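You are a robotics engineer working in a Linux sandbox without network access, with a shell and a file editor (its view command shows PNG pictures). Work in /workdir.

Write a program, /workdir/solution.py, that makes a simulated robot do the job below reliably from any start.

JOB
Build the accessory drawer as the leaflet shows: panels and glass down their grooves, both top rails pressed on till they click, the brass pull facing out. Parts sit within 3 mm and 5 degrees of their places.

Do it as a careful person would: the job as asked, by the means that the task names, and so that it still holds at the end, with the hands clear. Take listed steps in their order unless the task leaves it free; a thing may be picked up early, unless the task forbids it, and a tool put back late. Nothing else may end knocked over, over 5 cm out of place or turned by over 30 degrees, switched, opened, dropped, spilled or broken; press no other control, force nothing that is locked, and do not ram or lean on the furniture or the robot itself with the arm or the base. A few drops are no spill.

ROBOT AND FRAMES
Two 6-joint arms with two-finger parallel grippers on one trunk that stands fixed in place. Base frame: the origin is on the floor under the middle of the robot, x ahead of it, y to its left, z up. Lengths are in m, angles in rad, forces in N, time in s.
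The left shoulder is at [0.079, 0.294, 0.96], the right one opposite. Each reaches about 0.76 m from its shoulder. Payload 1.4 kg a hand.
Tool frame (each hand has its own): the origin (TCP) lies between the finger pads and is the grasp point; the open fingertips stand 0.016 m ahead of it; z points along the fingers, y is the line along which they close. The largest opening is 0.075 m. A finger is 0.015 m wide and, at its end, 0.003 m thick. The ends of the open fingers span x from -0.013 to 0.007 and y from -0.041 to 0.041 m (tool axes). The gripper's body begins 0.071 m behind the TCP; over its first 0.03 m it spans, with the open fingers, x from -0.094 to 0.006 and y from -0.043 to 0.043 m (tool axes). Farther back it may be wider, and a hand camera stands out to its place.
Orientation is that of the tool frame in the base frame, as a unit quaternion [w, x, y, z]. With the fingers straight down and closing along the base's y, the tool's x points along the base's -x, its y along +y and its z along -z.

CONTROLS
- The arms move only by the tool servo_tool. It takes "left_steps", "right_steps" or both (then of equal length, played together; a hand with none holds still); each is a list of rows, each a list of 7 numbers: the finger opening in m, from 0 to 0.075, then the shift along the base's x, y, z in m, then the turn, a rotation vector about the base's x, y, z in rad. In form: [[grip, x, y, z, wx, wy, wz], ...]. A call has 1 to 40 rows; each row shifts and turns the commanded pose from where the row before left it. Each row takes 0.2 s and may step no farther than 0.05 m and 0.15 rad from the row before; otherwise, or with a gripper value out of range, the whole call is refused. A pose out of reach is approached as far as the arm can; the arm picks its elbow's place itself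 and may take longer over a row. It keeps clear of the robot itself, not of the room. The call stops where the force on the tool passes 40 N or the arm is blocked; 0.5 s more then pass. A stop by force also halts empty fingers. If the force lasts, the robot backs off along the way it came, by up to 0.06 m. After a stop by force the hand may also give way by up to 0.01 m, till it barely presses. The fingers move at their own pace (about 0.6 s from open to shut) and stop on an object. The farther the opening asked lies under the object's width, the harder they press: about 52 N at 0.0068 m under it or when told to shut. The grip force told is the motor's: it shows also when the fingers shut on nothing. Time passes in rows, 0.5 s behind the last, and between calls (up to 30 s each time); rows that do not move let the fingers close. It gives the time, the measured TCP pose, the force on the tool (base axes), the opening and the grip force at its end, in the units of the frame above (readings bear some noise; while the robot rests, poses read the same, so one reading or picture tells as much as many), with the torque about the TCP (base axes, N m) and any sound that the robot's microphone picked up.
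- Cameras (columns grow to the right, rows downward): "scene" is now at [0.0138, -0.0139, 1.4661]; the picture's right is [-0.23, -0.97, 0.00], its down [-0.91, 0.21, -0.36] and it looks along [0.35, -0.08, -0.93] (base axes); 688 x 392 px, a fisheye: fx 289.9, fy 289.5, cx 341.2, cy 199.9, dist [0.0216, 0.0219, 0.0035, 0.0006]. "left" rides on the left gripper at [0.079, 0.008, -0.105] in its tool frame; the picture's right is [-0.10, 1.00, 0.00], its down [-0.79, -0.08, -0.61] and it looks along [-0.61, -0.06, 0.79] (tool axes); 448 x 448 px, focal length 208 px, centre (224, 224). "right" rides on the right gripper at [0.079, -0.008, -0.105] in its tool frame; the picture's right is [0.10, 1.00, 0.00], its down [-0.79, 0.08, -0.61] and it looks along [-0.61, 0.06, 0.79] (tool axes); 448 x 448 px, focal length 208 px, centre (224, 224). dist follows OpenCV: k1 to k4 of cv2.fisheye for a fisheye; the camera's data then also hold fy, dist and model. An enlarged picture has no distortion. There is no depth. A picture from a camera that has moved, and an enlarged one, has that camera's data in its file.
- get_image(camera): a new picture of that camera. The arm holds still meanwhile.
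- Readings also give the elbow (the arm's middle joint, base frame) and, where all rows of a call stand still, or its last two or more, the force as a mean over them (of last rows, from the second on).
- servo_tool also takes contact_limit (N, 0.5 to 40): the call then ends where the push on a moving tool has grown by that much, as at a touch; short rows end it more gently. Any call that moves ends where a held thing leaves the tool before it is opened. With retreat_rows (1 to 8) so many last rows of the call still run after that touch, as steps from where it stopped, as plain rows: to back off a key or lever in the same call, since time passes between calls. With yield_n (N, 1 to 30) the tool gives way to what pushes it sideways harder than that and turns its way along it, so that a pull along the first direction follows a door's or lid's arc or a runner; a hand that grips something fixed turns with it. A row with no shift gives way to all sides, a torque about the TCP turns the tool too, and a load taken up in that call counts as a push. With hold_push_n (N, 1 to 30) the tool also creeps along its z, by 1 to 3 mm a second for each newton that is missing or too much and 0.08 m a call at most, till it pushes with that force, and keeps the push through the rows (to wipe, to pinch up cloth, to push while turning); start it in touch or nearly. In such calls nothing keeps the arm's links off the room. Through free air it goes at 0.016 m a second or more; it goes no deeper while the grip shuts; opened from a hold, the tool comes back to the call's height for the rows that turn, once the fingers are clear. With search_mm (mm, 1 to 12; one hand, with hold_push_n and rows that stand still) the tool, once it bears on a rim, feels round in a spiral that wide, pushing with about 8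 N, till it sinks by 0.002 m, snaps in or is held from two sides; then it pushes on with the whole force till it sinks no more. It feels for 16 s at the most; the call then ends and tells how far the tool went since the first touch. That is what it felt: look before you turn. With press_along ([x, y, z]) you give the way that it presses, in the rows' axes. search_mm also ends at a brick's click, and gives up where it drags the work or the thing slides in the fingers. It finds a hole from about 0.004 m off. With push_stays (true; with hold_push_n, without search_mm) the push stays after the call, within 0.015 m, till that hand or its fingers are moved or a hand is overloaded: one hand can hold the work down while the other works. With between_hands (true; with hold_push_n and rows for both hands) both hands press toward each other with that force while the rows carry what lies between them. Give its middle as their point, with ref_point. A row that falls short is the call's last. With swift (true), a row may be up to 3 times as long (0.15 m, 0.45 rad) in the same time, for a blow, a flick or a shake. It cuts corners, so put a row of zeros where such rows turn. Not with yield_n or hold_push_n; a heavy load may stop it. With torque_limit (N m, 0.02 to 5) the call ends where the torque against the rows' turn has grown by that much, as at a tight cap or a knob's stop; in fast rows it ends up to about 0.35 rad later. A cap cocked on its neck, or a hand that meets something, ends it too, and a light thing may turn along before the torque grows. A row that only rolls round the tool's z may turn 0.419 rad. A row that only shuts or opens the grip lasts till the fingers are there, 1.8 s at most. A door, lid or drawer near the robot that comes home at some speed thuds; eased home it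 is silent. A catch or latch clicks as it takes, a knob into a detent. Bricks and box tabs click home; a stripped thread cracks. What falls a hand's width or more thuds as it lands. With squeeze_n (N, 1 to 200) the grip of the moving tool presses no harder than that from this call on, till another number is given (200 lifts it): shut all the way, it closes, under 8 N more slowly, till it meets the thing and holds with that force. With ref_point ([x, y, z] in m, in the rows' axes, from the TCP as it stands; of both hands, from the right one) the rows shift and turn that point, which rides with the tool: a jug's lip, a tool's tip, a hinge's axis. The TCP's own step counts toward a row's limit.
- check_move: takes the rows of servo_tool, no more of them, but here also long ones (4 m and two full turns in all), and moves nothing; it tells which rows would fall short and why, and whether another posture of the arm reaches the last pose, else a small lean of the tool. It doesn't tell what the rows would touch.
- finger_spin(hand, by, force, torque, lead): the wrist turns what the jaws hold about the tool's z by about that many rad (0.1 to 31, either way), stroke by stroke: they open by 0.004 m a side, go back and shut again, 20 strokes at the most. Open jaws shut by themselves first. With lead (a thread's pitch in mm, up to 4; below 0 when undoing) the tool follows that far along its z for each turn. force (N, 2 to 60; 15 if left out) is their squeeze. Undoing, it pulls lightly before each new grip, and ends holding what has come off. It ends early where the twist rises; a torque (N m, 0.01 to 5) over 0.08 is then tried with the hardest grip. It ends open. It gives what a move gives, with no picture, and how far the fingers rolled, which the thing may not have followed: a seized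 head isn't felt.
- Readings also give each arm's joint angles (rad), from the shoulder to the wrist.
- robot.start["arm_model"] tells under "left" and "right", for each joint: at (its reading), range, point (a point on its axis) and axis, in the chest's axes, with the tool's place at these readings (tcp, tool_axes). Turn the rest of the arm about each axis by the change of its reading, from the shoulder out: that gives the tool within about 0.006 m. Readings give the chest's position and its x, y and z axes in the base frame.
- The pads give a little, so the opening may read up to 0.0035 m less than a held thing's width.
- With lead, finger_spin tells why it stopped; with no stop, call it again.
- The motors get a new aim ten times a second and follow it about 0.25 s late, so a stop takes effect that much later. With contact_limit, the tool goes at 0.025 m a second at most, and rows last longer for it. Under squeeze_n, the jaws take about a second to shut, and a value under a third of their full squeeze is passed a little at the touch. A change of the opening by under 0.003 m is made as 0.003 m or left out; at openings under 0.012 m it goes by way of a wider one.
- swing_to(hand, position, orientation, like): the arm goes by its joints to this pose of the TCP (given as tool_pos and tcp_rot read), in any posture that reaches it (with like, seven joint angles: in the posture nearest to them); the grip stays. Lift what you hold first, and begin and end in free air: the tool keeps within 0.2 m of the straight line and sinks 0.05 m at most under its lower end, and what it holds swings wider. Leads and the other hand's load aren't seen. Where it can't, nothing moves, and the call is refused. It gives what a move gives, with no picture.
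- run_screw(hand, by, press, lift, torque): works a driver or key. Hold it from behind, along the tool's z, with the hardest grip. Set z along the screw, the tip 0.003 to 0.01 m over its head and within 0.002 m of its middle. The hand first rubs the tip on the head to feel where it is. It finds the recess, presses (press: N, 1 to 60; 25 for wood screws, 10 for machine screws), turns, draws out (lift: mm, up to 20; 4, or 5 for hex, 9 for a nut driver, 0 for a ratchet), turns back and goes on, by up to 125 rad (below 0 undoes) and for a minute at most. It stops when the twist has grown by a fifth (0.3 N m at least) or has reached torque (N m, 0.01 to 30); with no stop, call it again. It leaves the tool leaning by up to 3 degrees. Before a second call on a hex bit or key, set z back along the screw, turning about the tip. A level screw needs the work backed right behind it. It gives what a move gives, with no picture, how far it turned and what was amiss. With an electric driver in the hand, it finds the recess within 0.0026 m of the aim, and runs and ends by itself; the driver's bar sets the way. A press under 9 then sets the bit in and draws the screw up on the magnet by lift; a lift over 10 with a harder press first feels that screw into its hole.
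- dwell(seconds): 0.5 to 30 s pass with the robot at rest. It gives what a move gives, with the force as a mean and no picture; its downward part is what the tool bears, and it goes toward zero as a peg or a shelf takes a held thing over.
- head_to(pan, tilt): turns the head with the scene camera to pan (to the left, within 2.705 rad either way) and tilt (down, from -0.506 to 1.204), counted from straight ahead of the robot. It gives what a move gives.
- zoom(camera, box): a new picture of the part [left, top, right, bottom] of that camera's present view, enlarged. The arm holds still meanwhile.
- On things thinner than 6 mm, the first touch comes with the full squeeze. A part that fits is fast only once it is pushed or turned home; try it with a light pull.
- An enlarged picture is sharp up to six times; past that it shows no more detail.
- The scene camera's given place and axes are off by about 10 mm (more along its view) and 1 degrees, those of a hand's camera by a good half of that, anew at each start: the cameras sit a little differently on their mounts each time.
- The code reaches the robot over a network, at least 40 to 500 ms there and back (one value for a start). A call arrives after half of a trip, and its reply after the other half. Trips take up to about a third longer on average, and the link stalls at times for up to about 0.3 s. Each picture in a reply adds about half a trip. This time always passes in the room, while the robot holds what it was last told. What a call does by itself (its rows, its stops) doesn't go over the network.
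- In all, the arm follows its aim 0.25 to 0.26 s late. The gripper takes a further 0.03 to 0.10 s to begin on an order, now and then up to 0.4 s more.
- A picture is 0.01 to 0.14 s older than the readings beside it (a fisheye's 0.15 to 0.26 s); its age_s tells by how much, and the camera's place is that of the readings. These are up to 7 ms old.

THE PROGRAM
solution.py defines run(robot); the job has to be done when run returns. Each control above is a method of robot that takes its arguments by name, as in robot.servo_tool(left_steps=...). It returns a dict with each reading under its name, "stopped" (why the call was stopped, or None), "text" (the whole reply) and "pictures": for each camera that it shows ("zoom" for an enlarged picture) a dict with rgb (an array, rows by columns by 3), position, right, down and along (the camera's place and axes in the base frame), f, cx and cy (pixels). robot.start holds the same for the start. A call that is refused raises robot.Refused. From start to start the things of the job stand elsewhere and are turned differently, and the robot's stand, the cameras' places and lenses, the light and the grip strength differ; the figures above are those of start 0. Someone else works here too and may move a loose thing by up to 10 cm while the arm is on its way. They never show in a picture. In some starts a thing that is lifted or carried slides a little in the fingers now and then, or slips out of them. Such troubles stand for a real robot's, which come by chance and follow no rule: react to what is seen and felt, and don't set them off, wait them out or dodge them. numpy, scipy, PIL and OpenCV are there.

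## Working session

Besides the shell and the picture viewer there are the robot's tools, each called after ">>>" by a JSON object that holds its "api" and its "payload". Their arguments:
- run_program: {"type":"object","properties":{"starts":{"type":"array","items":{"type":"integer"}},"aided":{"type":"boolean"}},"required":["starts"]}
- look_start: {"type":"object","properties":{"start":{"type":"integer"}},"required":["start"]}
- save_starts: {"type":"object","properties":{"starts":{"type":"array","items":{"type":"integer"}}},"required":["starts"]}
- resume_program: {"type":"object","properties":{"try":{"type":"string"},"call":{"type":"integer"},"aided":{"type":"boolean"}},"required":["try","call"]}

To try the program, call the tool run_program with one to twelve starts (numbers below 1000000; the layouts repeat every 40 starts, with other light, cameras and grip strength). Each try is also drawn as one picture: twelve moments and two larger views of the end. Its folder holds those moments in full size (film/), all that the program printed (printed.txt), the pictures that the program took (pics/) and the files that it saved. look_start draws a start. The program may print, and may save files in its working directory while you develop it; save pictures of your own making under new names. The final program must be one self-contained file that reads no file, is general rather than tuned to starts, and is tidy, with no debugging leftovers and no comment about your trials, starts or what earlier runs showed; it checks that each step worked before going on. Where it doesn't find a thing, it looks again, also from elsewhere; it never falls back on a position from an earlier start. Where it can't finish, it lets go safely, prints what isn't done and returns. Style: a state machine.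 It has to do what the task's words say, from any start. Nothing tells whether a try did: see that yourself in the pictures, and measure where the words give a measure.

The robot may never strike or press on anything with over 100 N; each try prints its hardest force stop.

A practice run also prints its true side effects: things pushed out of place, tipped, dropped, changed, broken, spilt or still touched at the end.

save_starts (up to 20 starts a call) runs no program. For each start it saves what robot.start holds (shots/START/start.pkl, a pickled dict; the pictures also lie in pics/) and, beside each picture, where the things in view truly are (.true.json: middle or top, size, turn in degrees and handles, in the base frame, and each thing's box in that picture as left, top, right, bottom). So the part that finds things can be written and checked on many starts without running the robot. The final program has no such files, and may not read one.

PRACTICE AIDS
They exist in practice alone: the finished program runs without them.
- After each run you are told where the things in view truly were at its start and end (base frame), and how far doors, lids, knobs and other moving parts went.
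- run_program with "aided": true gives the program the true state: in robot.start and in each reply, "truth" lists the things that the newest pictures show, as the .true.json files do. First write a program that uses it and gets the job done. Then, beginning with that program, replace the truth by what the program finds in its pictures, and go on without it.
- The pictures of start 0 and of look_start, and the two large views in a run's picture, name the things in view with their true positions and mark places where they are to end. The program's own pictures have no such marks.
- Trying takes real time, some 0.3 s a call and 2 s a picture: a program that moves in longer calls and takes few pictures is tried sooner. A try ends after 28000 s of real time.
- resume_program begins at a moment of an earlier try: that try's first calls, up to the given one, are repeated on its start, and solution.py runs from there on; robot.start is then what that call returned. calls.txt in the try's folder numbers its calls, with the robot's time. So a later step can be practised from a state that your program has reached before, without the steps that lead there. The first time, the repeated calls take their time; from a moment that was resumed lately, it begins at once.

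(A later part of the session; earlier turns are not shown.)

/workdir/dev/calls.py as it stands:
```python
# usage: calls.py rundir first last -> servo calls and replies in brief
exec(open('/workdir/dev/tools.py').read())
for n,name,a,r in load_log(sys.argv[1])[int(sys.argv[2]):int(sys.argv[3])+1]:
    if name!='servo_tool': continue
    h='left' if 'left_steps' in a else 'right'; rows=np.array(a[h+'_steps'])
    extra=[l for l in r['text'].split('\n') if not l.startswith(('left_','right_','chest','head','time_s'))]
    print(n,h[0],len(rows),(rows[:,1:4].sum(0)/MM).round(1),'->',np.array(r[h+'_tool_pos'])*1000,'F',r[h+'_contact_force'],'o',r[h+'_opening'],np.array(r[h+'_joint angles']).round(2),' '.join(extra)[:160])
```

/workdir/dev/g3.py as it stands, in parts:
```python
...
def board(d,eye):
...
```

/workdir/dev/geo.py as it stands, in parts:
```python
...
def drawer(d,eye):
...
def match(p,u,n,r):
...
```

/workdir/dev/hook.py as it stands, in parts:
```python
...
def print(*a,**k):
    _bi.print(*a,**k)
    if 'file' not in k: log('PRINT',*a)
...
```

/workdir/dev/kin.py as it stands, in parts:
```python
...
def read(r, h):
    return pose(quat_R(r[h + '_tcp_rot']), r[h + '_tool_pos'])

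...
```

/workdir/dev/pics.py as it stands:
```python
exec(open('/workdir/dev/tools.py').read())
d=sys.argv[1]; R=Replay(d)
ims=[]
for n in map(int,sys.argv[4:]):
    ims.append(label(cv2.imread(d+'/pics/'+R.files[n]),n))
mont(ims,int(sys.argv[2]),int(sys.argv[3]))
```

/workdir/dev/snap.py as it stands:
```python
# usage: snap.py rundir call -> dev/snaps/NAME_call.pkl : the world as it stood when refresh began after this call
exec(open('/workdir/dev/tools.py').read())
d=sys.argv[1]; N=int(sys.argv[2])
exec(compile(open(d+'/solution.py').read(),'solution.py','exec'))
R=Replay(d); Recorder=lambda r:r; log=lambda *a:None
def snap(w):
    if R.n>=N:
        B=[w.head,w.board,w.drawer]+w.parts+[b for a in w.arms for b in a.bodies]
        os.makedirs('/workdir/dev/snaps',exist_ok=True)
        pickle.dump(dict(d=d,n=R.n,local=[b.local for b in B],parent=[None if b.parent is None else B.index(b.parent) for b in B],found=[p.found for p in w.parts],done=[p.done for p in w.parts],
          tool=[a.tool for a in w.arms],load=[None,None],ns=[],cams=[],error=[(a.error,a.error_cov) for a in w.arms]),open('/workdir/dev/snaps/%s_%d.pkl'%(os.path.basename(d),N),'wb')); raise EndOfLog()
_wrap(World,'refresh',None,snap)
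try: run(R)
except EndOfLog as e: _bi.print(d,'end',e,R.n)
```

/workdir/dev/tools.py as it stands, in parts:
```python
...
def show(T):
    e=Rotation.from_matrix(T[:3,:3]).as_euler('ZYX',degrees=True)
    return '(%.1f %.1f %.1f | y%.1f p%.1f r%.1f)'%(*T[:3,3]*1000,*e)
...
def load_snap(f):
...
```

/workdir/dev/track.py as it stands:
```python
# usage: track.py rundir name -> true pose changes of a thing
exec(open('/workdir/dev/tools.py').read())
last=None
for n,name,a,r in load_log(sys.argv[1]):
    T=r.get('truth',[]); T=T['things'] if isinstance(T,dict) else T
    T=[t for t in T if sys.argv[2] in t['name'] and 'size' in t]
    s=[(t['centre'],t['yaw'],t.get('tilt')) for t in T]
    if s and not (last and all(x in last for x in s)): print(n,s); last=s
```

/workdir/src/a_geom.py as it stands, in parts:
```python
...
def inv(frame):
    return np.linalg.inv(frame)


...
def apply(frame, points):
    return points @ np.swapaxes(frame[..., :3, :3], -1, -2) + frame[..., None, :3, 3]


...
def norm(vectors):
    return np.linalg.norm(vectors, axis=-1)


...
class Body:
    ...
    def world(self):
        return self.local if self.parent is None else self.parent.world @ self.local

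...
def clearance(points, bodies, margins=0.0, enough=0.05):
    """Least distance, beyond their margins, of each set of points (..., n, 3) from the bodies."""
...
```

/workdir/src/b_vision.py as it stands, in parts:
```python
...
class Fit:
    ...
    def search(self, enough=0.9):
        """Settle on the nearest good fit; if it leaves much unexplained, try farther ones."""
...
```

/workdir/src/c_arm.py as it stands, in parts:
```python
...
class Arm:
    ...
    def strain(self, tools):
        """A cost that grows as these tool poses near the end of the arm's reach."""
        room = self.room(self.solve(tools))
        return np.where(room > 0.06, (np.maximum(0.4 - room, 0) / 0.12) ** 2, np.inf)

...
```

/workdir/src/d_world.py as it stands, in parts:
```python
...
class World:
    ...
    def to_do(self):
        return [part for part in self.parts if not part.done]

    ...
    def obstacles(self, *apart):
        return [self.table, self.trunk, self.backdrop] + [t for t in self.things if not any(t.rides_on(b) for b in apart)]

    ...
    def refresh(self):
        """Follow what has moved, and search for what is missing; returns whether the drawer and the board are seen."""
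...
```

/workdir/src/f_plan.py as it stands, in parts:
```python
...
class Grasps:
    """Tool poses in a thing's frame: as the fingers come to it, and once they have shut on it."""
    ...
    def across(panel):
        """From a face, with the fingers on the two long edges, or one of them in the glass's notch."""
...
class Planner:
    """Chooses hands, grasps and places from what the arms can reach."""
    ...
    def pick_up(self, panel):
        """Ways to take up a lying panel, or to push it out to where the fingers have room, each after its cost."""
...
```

>>> {"api": "run_program", "payload": {"starts": [60,30,66,12,9,25,26,5], "aided": true}}

```text
start 60: the program ran to its end; ended at 774 s after 434 calls; force stops 1, the hardest at 42 N; side effects: none; picture: runs/027_start60/film.png
truly, at the start (base frame, m): drawer floor middle [0.432, -0.065, 0.796], turned 12.0 degrees; side panel middle [0.466, 0.107, 0.784], turned -90.0 degrees; side panel middle [0.466, 0.172, 0.784], turned -90.0 degrees; back panel middle [0.439, -0.388, 0.784], turned 0.0 degrees; glass pane middle [0.439, -0.323, 0.784], turned 0.0 degrees; brass pull middle [0.357, 0.296, 0.756], turned 14.0 degrees; top rail middle [0.435, 0.247, 0.762], turned -90.0 degrees; top rail middle [0.437, -0.533, 0.754], turned -25.0 degrees; grey work board middle [0.437, -0.108, 0.752], turned -90.0 degrees
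truly, at the end (base frame, m): drawer floor middle [0.386, -0.087, 0.796], turned -93.0 degrees; side panel middle [0.379, -0.226, 0.8], turned -93.0 degrees; side panel middle [0.392, 0.052, 0.8], turned -93.0 degrees; back panel middle [0.485, -0.093, 0.8], turned 87.0 degrees; glass pane middle [0.287, -0.082, 0.8], turned -93.0 degrees; brass pull middle [0.357, 0.296, 0.756], turned 14.0 degrees; top rail middle [0.435, 0.247, 0.762], turned -90.0 degrees; top rail middle [0.437, -0.533, 0.754], turned -25.0 degrees
carry: TEST let go of glass pane
descend: the fingers do not get round the glass pane
straddle: the right arm was stopped: stopped in row 8 (right hand): the force on the tool passed its limit at 42 N (the readings are from after the stop); the commanded pose is now the measured one
Not done: first top rail, second top rail, brass pull.

start 30: the program ran to its end; ended at 476 s after 298 calls; force stops 0; side effects: none; picture: runs/027_start30/film.png
truly, at the start (base frame, m): drawer floor middle [0.37, -0.1, 0.796], turned -90.0 degrees; side panel middle [0.4, 0.115, 0.784], turned -90.0 degrees; side panel middle [0.4, 0.18, 0.784], turned -90.0 degrees; back panel middle [0.37, -0.38, 0.784], turned 0.0 degrees; glass pane middle [0.37, -0.315, 0.784], turned 0.0 degrees; brass pull middle [0.206, 0.231, 0.756], turned -101.0 degrees; top rail middle [0.421, 0.318, 0.754], turned 101.0 degrees; top rail middle [0.389, -0.463, 0.76], turned -69.0 degrees; grey work board middle [0.37, -0.1, 0.752], turned -90.0 degrees; white lounge t-shirt middle [0.688, -0.182, 0.784], its own corners (two of the hem, then the upper outer ends) [[0.782, -0.174, 0.743], [0.678, -0.2, 0.742], [0.769, -0.053, 0.752], [0.757, -0.242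, 0.741]], the middle of its top edge [0.578, -0.15, 0.745], 12% lying open; olive lounge shorts middle [0.699, 0.135, 0.77], its own corners (two of the hem, then the upper outer ends) [[0.748, 0.126, 0.741], [0.744, 0.237, 0.741], [0.627, 0.26, 0.744], [0.602, 0.118, 0.743]], the middle of its top edge [0.676, 0.216, 0.741], 19% lying open
truly, at the end (base frame, m): drawer floor middle [0.37, -0.1, 0.796], turned -90.0 degrees; side panel middle [0.371, -0.239, 0.8], turned -90.0 degrees; side panel middle [0.37, 0.04, 0.8], turned -90.0 degrees; back panel middle [0.469, -0.099, 0.8], turned 90.0 degrees; glass pane middle [0.271, -0.099, 0.8], turned 90.0 degrees; brass pull middle [0.206, 0.231, 0.756], turned -101.0 degrees; top rail middle [0.421, 0.318, 0.754], turned 101.0 degrees; top rail middle [0.389, -0.463, 0.76], turned -69.0 degrees
carry: TEST let go of glass pane
Not done: first top rail, second top rail, brass pull.

start 66: the program ran to its end; ended at 274 s after 184 calls; force stops 0; side effects: none; picture: runs/027_start66/film.png
truly, at the start (base frame, m): drawer floor middle [0.38, -0.172, 0.796], turned 160.0 degrees; side panel middle [0.408, 0.076, 0.784], turned -91.0 degrees; side panel middle [0.409, 0.141, 0.784], turned -91.0 degrees; back panel middle [0.366, -0.418, 0.784], turned -1.0 degrees; glass pane middle [0.367, -0.353, 0.784], turned -1.0 degrees; brass pull middle [0.238, 0.204, 0.756], turned -174.0 degrees; top rail middle [0.458, 0.276, 0.754], turned 89.0 degrees; top rail middle [0.315, -0.569, 0.754], turned -11.0 degrees; grey work board middle [0.372, -0.139, 0.752], turned -91.0 degrees
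truly, at the end (base frame, m): drawer floor middle [0.38, -0.172, 0.796], turned 160.0 degrees; side panel middle [0.511, -0.22, 0.8], turned -20.0 degrees; side panel middle [0.409, 0.141, 0.784], turned -91.0 degrees; back panel middle [0.346, -0.265, 0.8], turned -20.0 degrees; glass pane middle [0.367, -0.353, 0.784], turned -1.0 degrees; brass pull middle [0.238, 0.204, 0.756], turned -174.0 degrees; top rail middle [0.458, 0.275, 0.754], turned 89.0 degrees; top rail middle [0.315, -0.569, 0.754], turned -11.0 degrees
carry: TEST let go of first side panel
Not done: second side panel, glass pane, first top rail, second top rail, brass pull.

start 12: the program ran to its end; ended at 423 s after 318 calls; force stops 0; side effects: none; picture: runs/027_start12/film.png
truly, at the start (base frame, m): drawer floor middle [0.473, -0.058, 0.796], turned 81.0 degrees; side panel middle [0.468, 0.151, 0.784], turned -90.0 degrees; side panel middle [0.468, 0.216, 0.784], turned -90.0 degrees; back panel middle [0.44, -0.344, 0.784], turned 0.0 degrees; glass pane middle [0.44, -0.279, 0.784], turned 0.0 degrees; brass pull middle [0.297, -0.023, 0.756], turned -3.0 degrees; top rail middle [0.479, 0.363, 0.754], turned -125.0 degrees; top rail middle [0.35, -0.454, 0.76], turned 108.0 degrees; grey work board middle [0.439, -0.064, 0.752], turned -90.0 degrees
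truly, at the end (base frame, m): drawer floor middle [0.389, -0.064, 0.796], turned 45.0 degrees; side panel middle [0.291, -0.163, 0.8], turned -135.0 degrees; side panel middle [0.468, 0.215, 0.784], turned -90.0 degrees; back panel middle [0.319, 0.005, 0.8], turned 45.0 degrees; glass pane middle [0.439, -0.279, 0.784], turned 0.0 degrees; brass pull middle [0.425, -0.384, 0.756], turned 0.0 degrees; top rail middle [0.478, 0.363, 0.754], turned -125.0 degrees; top rail middle [0.35, -0.457, 0.76], turned 108.0 degrees
carry: TEST let go of first side panel
straddle: the fingers do not get round the first side panel
look_round: the right arm has no free way
Not done: second side panel, glass pane, first top rail, second top rail, brass pull.

start 9: the program ran to its end; ended at 391 s after 275 calls; force stops 0; side effects: none; picture: runs/027_start9/film.png
truly, at the start (base frame, m): drawer floor middle [0.41, -0.123, 0.796], turned 79.0 degrees; side panel middle [0.419, 0.111, 0.784], turned -91.0 degrees; side panel middle [0.419, 0.176, 0.784], turned -91.0 degrees; back panel middle [0.384, -0.384, 0.784], turned -1.0 degrees; glass pane middle [0.385, -0.319, 0.784], turned -1.0 degrees; brass pull middle [0.233, 0.098, 0.756], turned 18.0 degrees; top rail middle [0.404, 0.339, 0.755], turned 38.0 degrees; top rail middle [0.371, -0.514, 0.754], turned -176.0 degrees; grey work board middle [0.387, -0.104, 0.752], turned -91.0 degrees
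truly, at the end (base frame, m): drawer floor middle [0.41, -0.123, 0.796], turned 79.0 degrees; side panel middle [0.385, -0.259, 0.8], turned -101.0 degrees; side panel middle [0.435, 0.014, 0.8], turned -101.0 degrees; back panel middle [0.312, -0.106, 0.8], turned 79.0 degrees; glass pane middle [0.507, -0.14, 0.8], turned 79.0 degrees; brass pull middle [0.233, 0.098, 0.756], turned 18.0 degrees; top rail middle [0.404, 0.339, 0.755], turned 38.0 degrees; top rail middle [0.371, -0.514, 0.754], turned -176.0 degrees
carry: TEST let go of glass pane
Not done: first top rail, second top rail, brass pull.

start 25: the program ran to its end; ended at 535 s after 416 calls; force stops 0; side effects: none; picture: runs/027_start25/film.png
truly, at the start (base frame, m): drawer floor middle [0.565, 0.006, 0.796], turned -82.0 degrees; side panel middle [0.555, 0.226, 0.784], turned -90.0 degrees; side panel middle [0.556, 0.291, 0.784], turned -90.0 degrees; back panel middle [0.521, -0.269, 0.784], turned 0.0 degrees; glass pane middle [0.521, -0.204, 0.784], turned 0.0 degrees; brass pull middle [0.498, 0.428, 0.756], turned 4.0 degrees; top rail middle [0.526, 0.366, 0.762], turned -90.0 degrees; top rail middle [0.468, -0.366, 0.762], turned 55.0 degrees; grey work board middle [0.523, 0.011, 0.752], turned -90.0 degrees
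truly, at the end (base frame, m): drawer floor middle [0.474, 0.011, 0.796], turned -124.0 degrees; side panel middle [0.398, -0.105, 0.8], turned -124.0 degrees; side panel middle [0.552, 0.127, 0.8], turned -124.0 degrees; back panel middle [0.557, -0.044, 0.8], turned 56.0 degrees; glass pane middle [0.392, 0.065, 0.8], turned 56.0 degrees; brass pull middle [0.498, 0.428, 0.756], turned 4.0 degrees; top rail middle [0.526, 0.366, 0.762], turned -90.0 degrees; top rail middle [0.468, -0.366, 0.762], turned 55.0 degrees
carry: TEST let go of glass pane
Not done: first top rail, second top rail, brass pull.

start 26: the program ran to its end; ended at 383 s after 292 calls; force stops 0; side effects: none; picture: runs/027_start26/film.png
truly, at the start (base frame, m): drawer floor middle [0.38, -0.172, 0.796], turned 160.0 degrees; side panel middle [0.408, 0.076, 0.784], turned -91.0 degrees; side panel middle [0.409, 0.141, 0.784], turned -91.0 degrees; back panel middle [0.366, -0.419, 0.784], turned -1.0 degrees; glass pane middle [0.367, -0.354, 0.784], turned -1.0 degrees; brass pull middle [0.238, 0.204, 0.756], turned -174.0 degrees; top rail middle [0.459, 0.275, 0.754], turned 89.0 degrees; top rail middle [0.315, -0.569, 0.754], turned -11.0 degrees; grey work board middle [0.372, -0.139, 0.752], turned -91.0 degrees
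truly, at the end (base frame, m): drawer floor middle [0.38, -0.172, 0.796], turned 160.0 degrees; side panel middle [0.51, -0.22, 0.8], turned -20.0 degrees; side panel middle [0.249, -0.125, 0.8], turned 160.0 degrees; back panel middle [0.345, -0.265, 0.8], turned -20.0 degrees; glass pane middle [0.358, -0.399, 0.761], turned 0.0 degrees; brass pull middle [0.238, 0.204, 0.756], turned -174.0 degrees; top rail middle [0.459, 0.275, 0.754], turned 89.0 degrees; top rail middle [0.315, -0.569, 0.754], turned -11.0 degrees
carry: TEST let go of glass pane
plan: no hand can bring the glass pane to its place
plan: no hand can bring the glass pane to its place
plan: no hand can bring the glass pane to its place
plan: no hand can bring the glass pane to its place
plan: no hand can bring the glass pane to its place
plan: no hand can bring the glass pane to its place
Not done: glass pane, first top rail, second top rail, brass pull.

start 5: the program ran to its end; ended at 354 s after 291 calls; force stops 0; side effects: none; picture: runs/027_start5/film.png
truly, at the start (base frame, m): drawer floor middle [0.429, -0.092, 0.796], turned -91.0 degrees; side panel middle [0.463, 0.123, 0.784], turned -91.0 degrees; side panel middle [0.463, 0.188, 0.784], turned -91.0 degrees; back panel middle [0.425, -0.372, 0.784], turned -1.0 degrees; glass pane middle [0.426, -0.307, 0.784], turned -1.0 degrees; brass pull middle [0.274, 0.118, 0.758], turned -154.0 degrees; top rail middle [0.459, 0.319, 0.758], turned 35.0 degrees; top rail middle [0.454, -0.451, 0.762], turned -105.0 degrees; grey work board middle [0.429, -0.092, 0.752], turned -91.0 degrees
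truly, at the end (base frame, m): drawer floor middle [0.38, -0.091, 0.796], turned -133.0 degrees; side panel middle [0.475, 0.011, 0.8], turned -133.0 degrees; side panel middle [0.463, 0.187, 0.784], turned -91.0 degrees; back panel middle [0.453, -0.158, 0.8], turned 47.0 degrees; glass pane middle [0.426, -0.307, 0.784], turned -1.0 degrees; brass pull middle [0.274, 0.118, 0.758], turned -154.0 degrees; top rail middle [0.459, 0.319, 0.758], turned 35.0 degrees; top rail middle [0.454, -0.451, 0.762], turned -105.0 degrees
carry: TEST let go of first side panel
straddle: the fingers do not get round the first side panel
Not done: second side panel, glass pane, first top rail, second top rail, brass pull.
```

```bash
cd /workdir; for s in 60 5; do echo == $s; awk '/TEST let go/{f=1} f' runs/027_start$s/dbg.txt | grep -v "best " | cut -c1-150 | awk '/OFFER/{exit} 1' | head -64; done;  python3 dev/track.py runs/027_start60 glass | tail -22 | head -14
```

```text
== 60
PRINT carry: TEST let go of glass pane
250 433s RECOVER
   grip 0.0
   grip 0.0281
254 440s LOOK_ROUND
268 444s PLAN
TASK glass pane right to drawer floor take (58.1 0.0 22.6 | y180.0 p7.0 r180.0) goal (0.0 -99.0 51.6 | y180.0 p0.0 r0.0) ()
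268 444s APPROACH
   271 obsn r[-0.2 2.6 -4.6|-2.8 1.3 -0.0] M 85/68 T 51/91 d[-0.0 -0.1 0.0|0.3 0.0 1.6]
271 464s DESCEND
   273 obsn r[-0.3 2.5 -4.8|-2.7 3.4 -0.7] M 85 T 52 d[-0.2 0.0 -0.0|0.0 0.4 0.0]
   275 obsn r[-0.7 2.5 -4.8|-2.5 2.7 -1.3] M 80 T 25 d[0.5 0.0 0.0|0.0 -0.7 -0.0]
   277 obsn r[-0.7 2.5 -4.7|-2.6 3.1 -2.2] M 80 T 30 d[1.5 0.0 -0.2|-0.0 -1.9 -0.0]
   279 obsW r[-0.5 2.5 -4.8|-1.7 3.7 -1.9] M 37 T 35 d[1.6 -0.0 0.3|0.0 -0.6 -0.0]
PRINT descend: the fingers do not get round the glass pane
279 486s RECOVER
   grip 0.0281
282 494s LOOK_ROUND
296 498s SEARCH
   298 obs l[-0.0 -2.9 -1.1|-1.7 11.2 -1.6] M 92
   306 obs l[-0.2 -3.1 -0.7|1.5 5.8 -0.1] M 73
   314 obs l[-0.7 -2.5 -0.6|2.8 0.4 -0.2] M 82
   323 obs r[0.2 2.7 -3.3|8.1 8.3 -2.3] M 83
   331 obs r[0.2 2.0 -3.4|-0.5 3.4 -2.2] M 90
337 574s PLAN
TASK glass pane right to None take (71.0 -14.3 0.0 | y180.0 p0.0 r90.0)
337 574s APPROACH
   340 obsn r[-0.7 2.6 -3.5|-2.8 2.8 -1.1] M 91/66 T 94/90 d[-0.3 0.0 0.5|0.1 1.2 -0.4]
340 591s STRADDLE
   342 obs r[-0.6 3.0 -3.2|-3.0 3.4 -3.9] M 84 T 91 d[-0.3 0.2 0.2|-0.1 1.3 0.3]
PRINT straddle: the right arm was stopped: stopped in row 8 (right hand): the force on the tool passed its limit at 42 N (the readings are from after 
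343 603s RECOVER
   grip 0.0751
346 609s LOOK_ROUND
360 613s PLAN
TASK glass pane right to None take (113.3 -15.4 0.0 | y159.0 p0.0 r90.0)
360 613s APPROACH
   363 obsn r[-0.4 2.9 -3.8|-0.5 2.9 5.4] M 87/67 T 93/91 d[-0.2 -0.0 0.0|-0.1 -0.3 0.1]
363 638s STRADDLE
   365 obs r[-0.5 3.0 -3.8|-1.2 2.3 5.5] M 84 T 97 d[0.1 -0.1 0.0|0.4 0.3 0.1]
   367 obs r[-0.6 3.0 -3.8|-1.0 2.8 5.4] M 84 T 97 d[0.2 0.0 0.0|0.1 0.1 -0.1]
367 649s GRASP
   grip 0.0706
368 652s LIFT
   371 obsW r[-0.7 2.8 -3.8|-0.3 3.5 5.3] M 81/70 T 87/70 d[-0.4 -0.0 -9.7|2.4 20.4 -0.0]
371 656s CARRY
== 5
PRINT carry: TEST let go of first side panel
137 174s RECOVER
   grip 0.0
   grip 0.032
141 180s LOOK_ROUND
154 184s PLAN
TASK first side panel left to None take (93.7 5.9 0.0 | y-42.0 p0.0 r90.0)
154 184s APPROACH
   157 obs l[-0.3 1.0 0.6|7.7 3.8 -3.6] M 81/76 T 91/98 d[-0.2 0.1 -0.3|-1.3 -2.3 -0.5]
157 200s STRADDLE
   159 obs l[-0.2 1.0 0.7|7.7 3.3 -3.9] M 86 T 92 d[-0.2 -0.0 0.0|-0.2 -0.3 -0.2]
   161 obs l[-0.1 1.0 0.7|7.7 3.3 -3.9] M 86 T 92 d[-0.0 -0.0 0.0|-0.2 -0.1 -0.2]
   163 obs l[-0.1 0.9 0.8|7.6 3.2 -4.0] M 84 T 92 d[0.0 -0.0 -0.0|-0.2 -0.0 -0.2]
   165 obs l[-0.1 0.9 0.8|7.7 3.2 -4.0] M 86 T 92 d[0.0 -0.0 -0.0|-0.1 -0.0 -0.0]
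   167 obs l[-0.2 0.9 0.8|7.6 3.2 -4.0] M 86 T 92 d[-0.0 -0.0 -0.0|-0.1 0.0 -0.0]
   169 obs l[-0.2 0.9 0.8|7.6 3.2 -4.0] M 83 T 93 d[0.0 -0.0 -0.0|-0.1 -0.0 -0.0]
   171 obs l[-0.1 1.0 0.7|7.7 3.1 -4.0] M 84 T 92 d[-0.0 0.0 -0.1|-0.1 0.1 0.1]
   173 obs l[-0.1 1.0 0.7|7.7 3.0 -3.9] M 81 T 92 d[0.0 0.0 -0.0|-0.2 -0.1 -0.0]
   175 obs l[-0.1 1.0 0.7|7.8 3.0 -4.0] M 85 T 93 d[0.0 -0.0 -0.0|-0.1 -0.1 -0.0]
   177 obs l[-0.1 1.0 0.7|7.7 3.0 -4.0] M 85 T 92 d[0.0 0.0 0.0|-0.1 -0.1 0.0]
   179 obs l[-0.1 1.0 0.8|7.7 3.0 -4.0] M 85 T 93 d[-0.0 0.0 0.0|-0.0 -0.0 -0.0]
   181 obs l[-0.1 1.0 0.8|7.7 3.1 -4.0] M 85 T 94 d[-0.0 0.0 0.0|-0.0 -0.1 0.0]
PRINT straddle: the fingers do not get round the first side panel
181 220s RECOVER
   grip 0.0749
187 231s LOOK_ROUND
203 237s PLAN
TASK first side panel right to None take (93.7 5.9 0.0 | y-42.0 p0.0 r90.0)
203 237s APPROACH
   206 obs r[2.2 -0.1 0.1|6.1 -7.1 -1.3] M 82/79 T 95/96 d[-0.6 0.2 -0.2|-0.9 -1.7 -0.6]
206 257s STRADDLE
   208 obs r[2.4 0.1 0.1|7.4 -7.5 -3.3] M 77 T 90 d[0.0 -0.0 0.1|0.0 -0.2 -0.2]
   210 obs r[2.5 0.1 0.1|8.2 -8.6 -3.8] M 81 T 95 d[0.1 0.1 -0.1|-0.3 0.5 -0.7]
210 264s GRASP
   grip 0.0709
211 266s LIFT
   214 obs r[2.6 0.3 0.2|7.8 -7.2 -0.9] M 80/77 T 88/91 d[-0.2 -0.3 0.2|1.3 0.3 -0.2]
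214 268s CARRY
278 [([0.432, -0.279, 0.75], 0.0, 90)]
368 [([0.432, -0.279, 0.75], 1.0, 90)]
369 [([0.435, -0.279, 0.834], 1.0, 90)]
372 [([0.436, -0.279, 0.834], 1.0, 90)]
373 [([0.428, -0.096, 0.925], -54.0, 65)]
374 [([0.434, -0.087, 0.935], -59.0, 62)]
380 [([0.434, -0.086, 0.935], -59.0, 62)]
384 [([0.435, -0.087, 0.935], -60.0, 62)]
385 [([0.435, -0.087, 0.933], -60.0, 62)]
386 [([0.434, -0.086, 0.932], -59.0, 62)]
387 [([0.434, -0.086, 0.931], -59.0, 62)]
388 [([0.433, -0.086, 0.931], -59.0, 62)]
389 [([0.43, -0.084, 0.949], -57.0, 60)]
390 [([0.43, -0.084, 0.95], -57.0, 60)]
```

```bash
cd /workdir && export OMP_NUM_THREADS=1; awk '/TEST let go/{f=1} f' runs/027_start12/dbg.txt | grep -v "best " | cut -c1-150 | awk '/OFFER/{exit} 1' | sed -n 5,40p; awk '/TEST let go/{f=1} f' runs/027_start26/dbg.txt | grep -v "best \(first\|second\|brass\|drawer\)" | cut -c1-150 | head -50
```

```text
181 236s LOOK_ROUND
194 240s PLAN
TASK first side panel right to None take (-95.1 -5.0 0.0 | y131.0 p0.0 r90.0)
194 240s APPROACH
   197 obs r[2.4 0.1 -5.2|11.9 -14.7 6.7] M 78/78 T 95/99 d[0.0 -0.0 -0.0|-0.1 -0.2 -0.1]
197 258s STRADDLE
   199 obs r[2.4 0.0 -5.2|11.8 -14.7 6.8] M 78 T 95 d[-0.0 -0.1 -0.1|0.2 0.0 -0.2]
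   201 obs r[2.5 0.0 -5.2|11.8 -14.7 6.8] M 76 T 95 d[0.0 -0.0 -0.1|0.2 0.0 0.0]
   203 obs r[2.5 -0.0 -5.3|11.9 -14.7 6.9] M 78 T 95 d[0.0 0.0 -0.0|0.2 0.0 -0.0]
   205 obs r[2.5 -0.0 -5.2|11.9 -14.7 6.9] M 77 T 95 d[0.0 -0.0 -0.0|0.1 0.0 0.0]
   207 obs r[2.5 -0.0 -5.2|11.9 -14.7 6.9] M 76 T 95 d[-0.0 -0.0 -0.0|0.1 0.0 0.0]
   209 obs r[2.5 -0.0 -5.2|11.9 -14.7 6.9] M 79 T 95 d[0.0 0.0 0.0|0.1 0.1 -0.0]
   211 obs r[2.5 -0.0 -5.2|11.9 -14.7 6.9] M 78 T 95 d[-0.0 -0.0 -0.0|0.1 -0.0 0.0]
   213 obs r[2.5 -0.0 -5.2|11.9 -14.7 6.9] M 77 T 95 d[0.0 -0.0 -0.0|0.0 0.0 0.0]
   215 obs r[2.5 -0.1 -5.2|11.9 -14.7 6.9] M 79 T 95 d[0.0 0.0 0.0|0.1 0.0 -0.0]
   217 obs r[2.4 -0.1 -5.3|11.9 -14.7 6.9] M 79 T 95 d[0.0 -0.0 -0.0|0.0 0.0 0.0]
   219 obs r[2.4 -0.1 -5.3|11.9 -14.7 6.9] M 78 T 95 d[0.0 -0.0 -0.0|0.0 -0.0 0.0]
   221 obs r[2.4 -0.1 -5.3|11.9 -14.6 6.9] M 77 T 95 d[-0.0 -0.0 0.0|0.0 0.0 0.0]
PRINT straddle: the fingers do not get round the first side panel
221 278s RECOVER
   grip 0.0749
225 289s LOOK_ROUND
PRINT look_round: the right arm has no free way
225 289s RECOVER
   grip 0.0749
228 292s LOOK_ROUND
244 299s PLAN
TASK first side panel left to None take (-95.1 -5.0 0.0 | y131.0 p0.0 r90.0)
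244 299s APPROACH
   247 obs l[-1.3 1.4 -0.2|13.3 10.8 -5.2] M 76/89 T 93/98 d[0.0 0.1 -0.5|-1.6 -1.4 0.2]
247 316s STRADDLE
   249 obs l[-1.0 1.5 0.0|13.5 9.9 -4.5] M 85 T 94 d[0.1 -0.0 -0.0|0.1 0.7 -0.4]
   251 obs l[-0.8 1.6 0.1|13.6 9.4 -5.6] M 79 T 86 d[0.1 0.0 0.0|0.3 0.4 -0.0]
251 323s GRASP
   grip 0.0707
252 325s LIFT
PRINT carry: TEST let go of glass pane
226 289s RECOVER
   grip 0.0
   grip 0.0281
230 295s LOOK_ROUND
   235 best glass pane 0.11 (356.8 -362.6 888.8 | y-1.8 p0.5 r-0.4)
   236 best glass pane 0.26 (362.6 -369.5 783.7 | y-0.7 p0.0 r-1.2)
   237 best glass pane 0.50 (363.3 -355.1 784.0 | y-0.8 p0.0 r-26.5)
   237 best glass pane 0.48 (363.3 -355.0 783.9 | y-0.8 p0.1 r-26.5)
   238 best glass pane 0.76 (351.2 -398.9 766.2 | y-0.9 p0.2 r58.5)
   238 best glass pane 0.76 (351.2 -399.0 766.1 | y-0.9 p0.2 r58.8)
   239 best glass pane 0.76 (349.9 -398.8 766.4 | y-1.0 p0.5 r58.4)
   239 best glass pane 0.75 (351.2 -398.8 766.4 | y-0.9 p0.3 r58.7)
   240 best glass pane 0.54 (380.3 -399.6 765.7 | y179.1 p-0.3 r-58.1)
   240 best glass pane 0.53 (380.4 -399.6 765.6 | y179.1 p-0.2 r-58.5)
   241 best glass pane 0.77 (352.8 -403.6 758.6 | y178.3 p-1.5 r-58.7)
   241 best glass pane 0.77 (352.9 -403.6 758.6 | y178.4 p-1.5 r-58.9)
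244 298s PLAN
TASK glass pane right to drawer floor take (-7.5 0.0 22.9 | y180.0 p28.0 r180.0) goal (0.0 -99.0 51.6 | y180.0 p0.0 r0.0) ()
244 298s APPROACH
   247 obsn r[-2.5 -2.6 3.3|-6.0 5.0 -4.4] M 71/70 T 50/79 d[4.3 0.0 0.4|1.4 -1.1 -0.0]
   247 best glass pane 0.72 (351.9 -398.7 766.8 | y-0.7 p-0.1 r63.1)
247 316s PLAN
TASK glass pane right to drawer floor take (-37.5 0.0 22.9 | y180.0 p28.0 r180.0) goal (0.0 -99.0 51.6 | y180.0 p0.0 r0.0) ()
247 316s APPROACH
   250 obsn r[-2.4 -2.6 2.9|-7.0 5.7 -3.7] M 63/69 T 66/77 d[4.4 -0.1 -0.3|0.8 -3.3 -0.1]
   250 best glass pane 0.74 (352.7 -400.1 763.7 | y-0.9 p0.2 r67.5)
250 324s PLAN
PRINT plan: no hand can bring the glass pane to its place
250 324s RECOVER
250 324s LOOK_ROUND
   255 best glass pane 0.86 (353.9 -403.5 760.2 | y-0.8 p0.1 r72.7)
   255 best glass pane 0.86 (354.1 -403.6 759.7 | y-0.8 p0.0 r72.6)
   256 best glass pane 0.27 (361.6 -369.0 783.7 | y-0.7 p0.0 r-2.1)
   257 best glass pane 0.49 (363.8 -354.9 784.2 | y-0.9 p0.2 r-26.5)
   257 best glass pane 0.48 (363.8 -354.9 784.2 | y-0.9 p0.2 r-26.5)
   258 best glass pane 0.76 (351.1 -398.9 766.2 | y-0.8 p0.1 r58.5)
   258 best glass pane 0.76 (351.7 -399.0 766.1 | y-0.9 p0.3 r58.9)
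   259 best glass pane 0.77 (350.1 -399.1 765.8 | y178.7 p-0.9 r-58.2)
   259 best glass pane 0.77 (350.5 -399.4 765.3 | y178.7 p-0.9 r-58.7)
   260 best glass pane 0.84 (355.8 -406.9 753.3 | y-0.3 p-0.8 r59.3)
   260 best glass pane 0.84 (355.7 -407.0 753.2 | y-0.3 p-0.8 r59.3)
   261 best glass pane 0.89 (354.4 -403.9 759.1 | y179.3 p0.1 r-72.3)
   261 best glass pane 0.89 (354.4 -404.0 758.9 | y179.3 p0.1 r-72.3)
264 338s PLAN
PRINT plan: no hand can bring the glass pane to its place
264 338s RECOVER
264 338s LOOK_ROUND
   268 best glass pane 0.88 (354.7 -404.2 758.4 | y-0.7 p-0.2 r72.2)
   268 best glass pane 0.88 (354.7 -404.3 758.3 | y-0.7 p-0.2 r72.2)
```

```bash
cd /workdir && export OMP_NUM_THREADS=1; python3 dev/calls.py runs/027_start60 338 346 | cut -c1-220; grep -n "^   340\|^   363" runs/027_start60/dbg.txt | cut -c1-140; python3 dev/snap.py runs/027_start26 264; python3 dev/pics.py runs/027_start60 3 420 339 340 342
```

```text
338 r 9 [ 24.9 -23.2 -70.3] -> [ 495.8 -275.4  851.9] F [6.5, -1.3, 6.1] o 0.0749 [0.06 0.91 0.   1.02 1.2  1.6  0.12] right joints allow a turn about the tool's z of: [1.92, -2.269]
341 r 13 [  9.4   0.7 -77.1] -> [ 497.1 -275.8  844.3] F [-1.7, -2.8, 27.2] o 0.0749 [0.04 0.88 0.   1.1  1.12 1.55 0.08] right joints allow a turn about the tool's z of: [1.92, -2.094]
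343 r 13 [  8.    0.7 -74.4] -> [ 483.8 -274.7  849.6] F [0.9, -0.1, 1.6] o 0.0751 [0.04 0.88 0.   1.08 1.2  1.53 0.07] right joints allow a turn about the tool's z of: [1.92, -2.094] stops so far: 1, the hardest at 42 N
344 r 2 [0. 0. 0.] -> [ 486.8 -275.1  848.7] F [-0.4, -0.9, 4.6] o 0.0751 [0.04 0.88 0.   1.08 1.18 1.53 0.07] right joints allow a turn about the tool's z of: [1.92, -2.094] stops so far: 1, the hardest at 42 N
345 r 8 [ 3.1 -3.1 54.8] -> [ 498.4 -276.7  890.6] F [-3.3, -0.9, -0.6] o 0.0751 [0.03 0.89 0.   0.9  1.33 1.54 0.08] right joints allow a turn about the tool's z of: [1.92, -2.094] stops so far: 1, the hardest at 42 N
346 r 5 [-8.3 -1.5 13.9] -> [ 491.  -278.7  905.4] F [-2.0, -0.3, -0.5] o 0.0751 [0.03 0.9  0.   0.83 1.43 1.54 0.07] right joints allow a turn about the tool's z of: [1.92, -2.094] stops so far: 1, the hardest at 42 N
306:   340 obsn r[-0.7 2.6 -3.5|-2.8 2.8 -1.1] M 91/66 T 94/90 d[-0.3 0.0 0.5|0.1 1.2 -0.4]
307:   340 best glass pane 0.92 (436.7 -273.0 750.3 | y0.4 p-0.1 r-90.2)
335:   363 obsn r[-0.4 2.9 -3.8|-0.5 2.9 5.4] M 87/67 T 93/91 d[-0.2 -0.0 0.0|-0.1 -0.3 0.1]
336:   363 best glass pane 0.93 (436.8 -273.1 750.0 | y0.5 p-0.2 r-90.2)
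carry: TEST let go of glass pane
plan: no hand can bring the glass pane to its place
plan: no hand can bring the glass pane to its place
runs/027_start26 end  264
```

View /tmp/a.png

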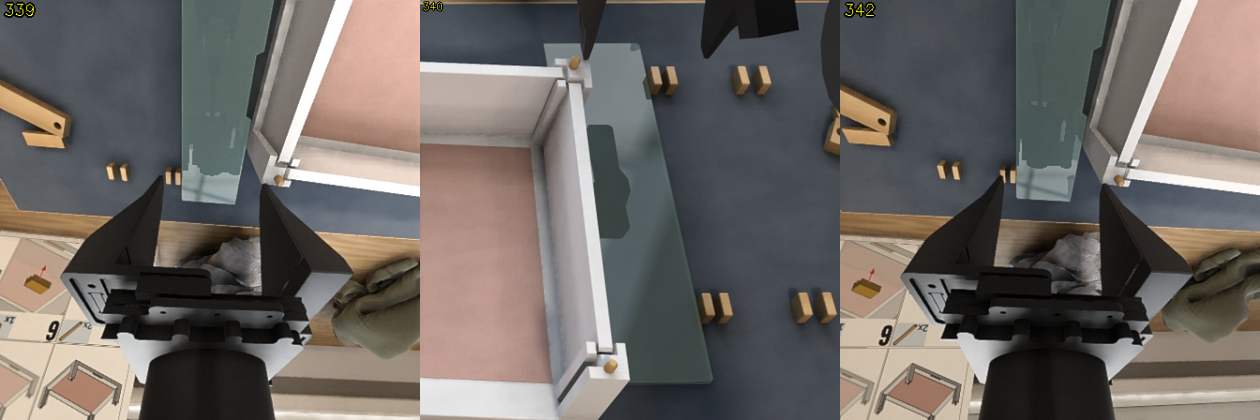

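```bash
cd /workdir && export OMP_NUM_THREADS=1; python3 - <<'EOF'
import glob,re,numpy as np
out=[]
for f in sorted(glob.glob('runs/02[0-7]*/dbg.txt')):
    st=None
    for l in open(f):
        m=re.match(r'\d+ \d+s ([A-Z_]+)',l)
        if m: st=m.group(1); n=l.split()[0]
        m=re.search(r'lead \[(.*?)\]',l)
        if m and st in('LOWER','ENTER','ALIGN'): out.append((round(np.linalg.norm([float(x) for x in m.group(1).split()])),st,f.split('/')[1],n))
out.sort(); print(len(out),out[-14:])
EOF
cat > /tmp/t.py <<'EOF'
exec(open('/workdir/dev/tools.py').read())
w=load_snap('/workdir/dev/snaps/027_start26_264.pkl'); w.refresh(); P=Planner(w); p=w.to_do[0]
print(show(inv(w.board.world)@p.world),show(inv(w.board.world)@w.drawer.world),[show(inv(w.board.world)@q.world) for q in w.to_do[1:]])
G=Grasps(*Grasps.across(p)); a=w.arms[1]; tools=p.world@G.take; ok=np.isfinite(a.strain(tools)); print(ok.sum(),len(ok))
hull=a.hull(0.083); pts=apply(tools[ok],hull); m=0.08*np.maximum(-hull[:,2]-0.01,0)
for b in w.obstacles(): 
    c=clearance(pts,[b],m,0.02); print(getattr(b,'name',type(b).__name__),(c>-0.0005).sum(),c.max())
print([(round(c,1),type(t).__name__) for c,t in P.pick_up(p)])
EOF
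python3 /tmp/t.py
```

```text
2480 [(18, 'LOWER', '021_start34', '224'), (19, 'LOWER', '021_start31', '157'), (19, 'LOWER', '022_start0', '272'), (19, 'LOWER', '022_start37', '220'), (19, 'LOWER', '022_start5', '203'), (19, 'LOWER', '025_start0', '107'), (19, 'LOWER', '027_start30', '272'), (20, 'LOWER', '021_start25', '257'), (21, 'LOWER', '026_start0', '284'), (22, 'LOWER', '020_start23', '261'), (22, 'LOWER', '021_start32', '272'), (24, 'LOWER', '021_start31', '157'), (33, 'LOWER', '022_start2', '330'), (48, 'LOWER', '022_start2', '330')]
(261.3 -7.3 12.2 | y91.0 p-0.2 r72.2) (32.9 7.9 0.0 | y-108.9 p0.0 r-0.0) ['(-415.9 75.8 7.0 | y-89.9 p0.4 r-1.1)', '(432.0 -46.8 6.0 | y170.3 p0.0 r0.1)', '(-339.8 -142.3 8.3 | y-82.5 p0.2 r16.6)']
692 3264
Body 570 0.0051999995529651635
Body 576 0.0051999995529651635
Body 644 0.0051999995529651635
Body 0 -0.0008931159973144531
drawer floor 407 0.0051999995529651635
back panel 389 0.0051999995529651635
first side panel 538 0.0051999995529651635
second side panel 692 0.0051999995529651635
glass pane 668 0.0051999995529651635
first top rail 692 0.0051999995529651635
second top rail 692 0.0051999995529651635
brass pull 692 0.0051999995529651635
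[(np.float64(inf), 'Transfer'), (np.float64(inf), 'Push'), (np.float64(inf), 'Push'), (np.float64(inf), 'Push'), (np.float64(inf), 'Push'), (np.float64(inf), 'Push'), (np.float64(inf), 'Push'), (np.float64(inf), 'Push'), (np.float64(inf), 'Push')]
```

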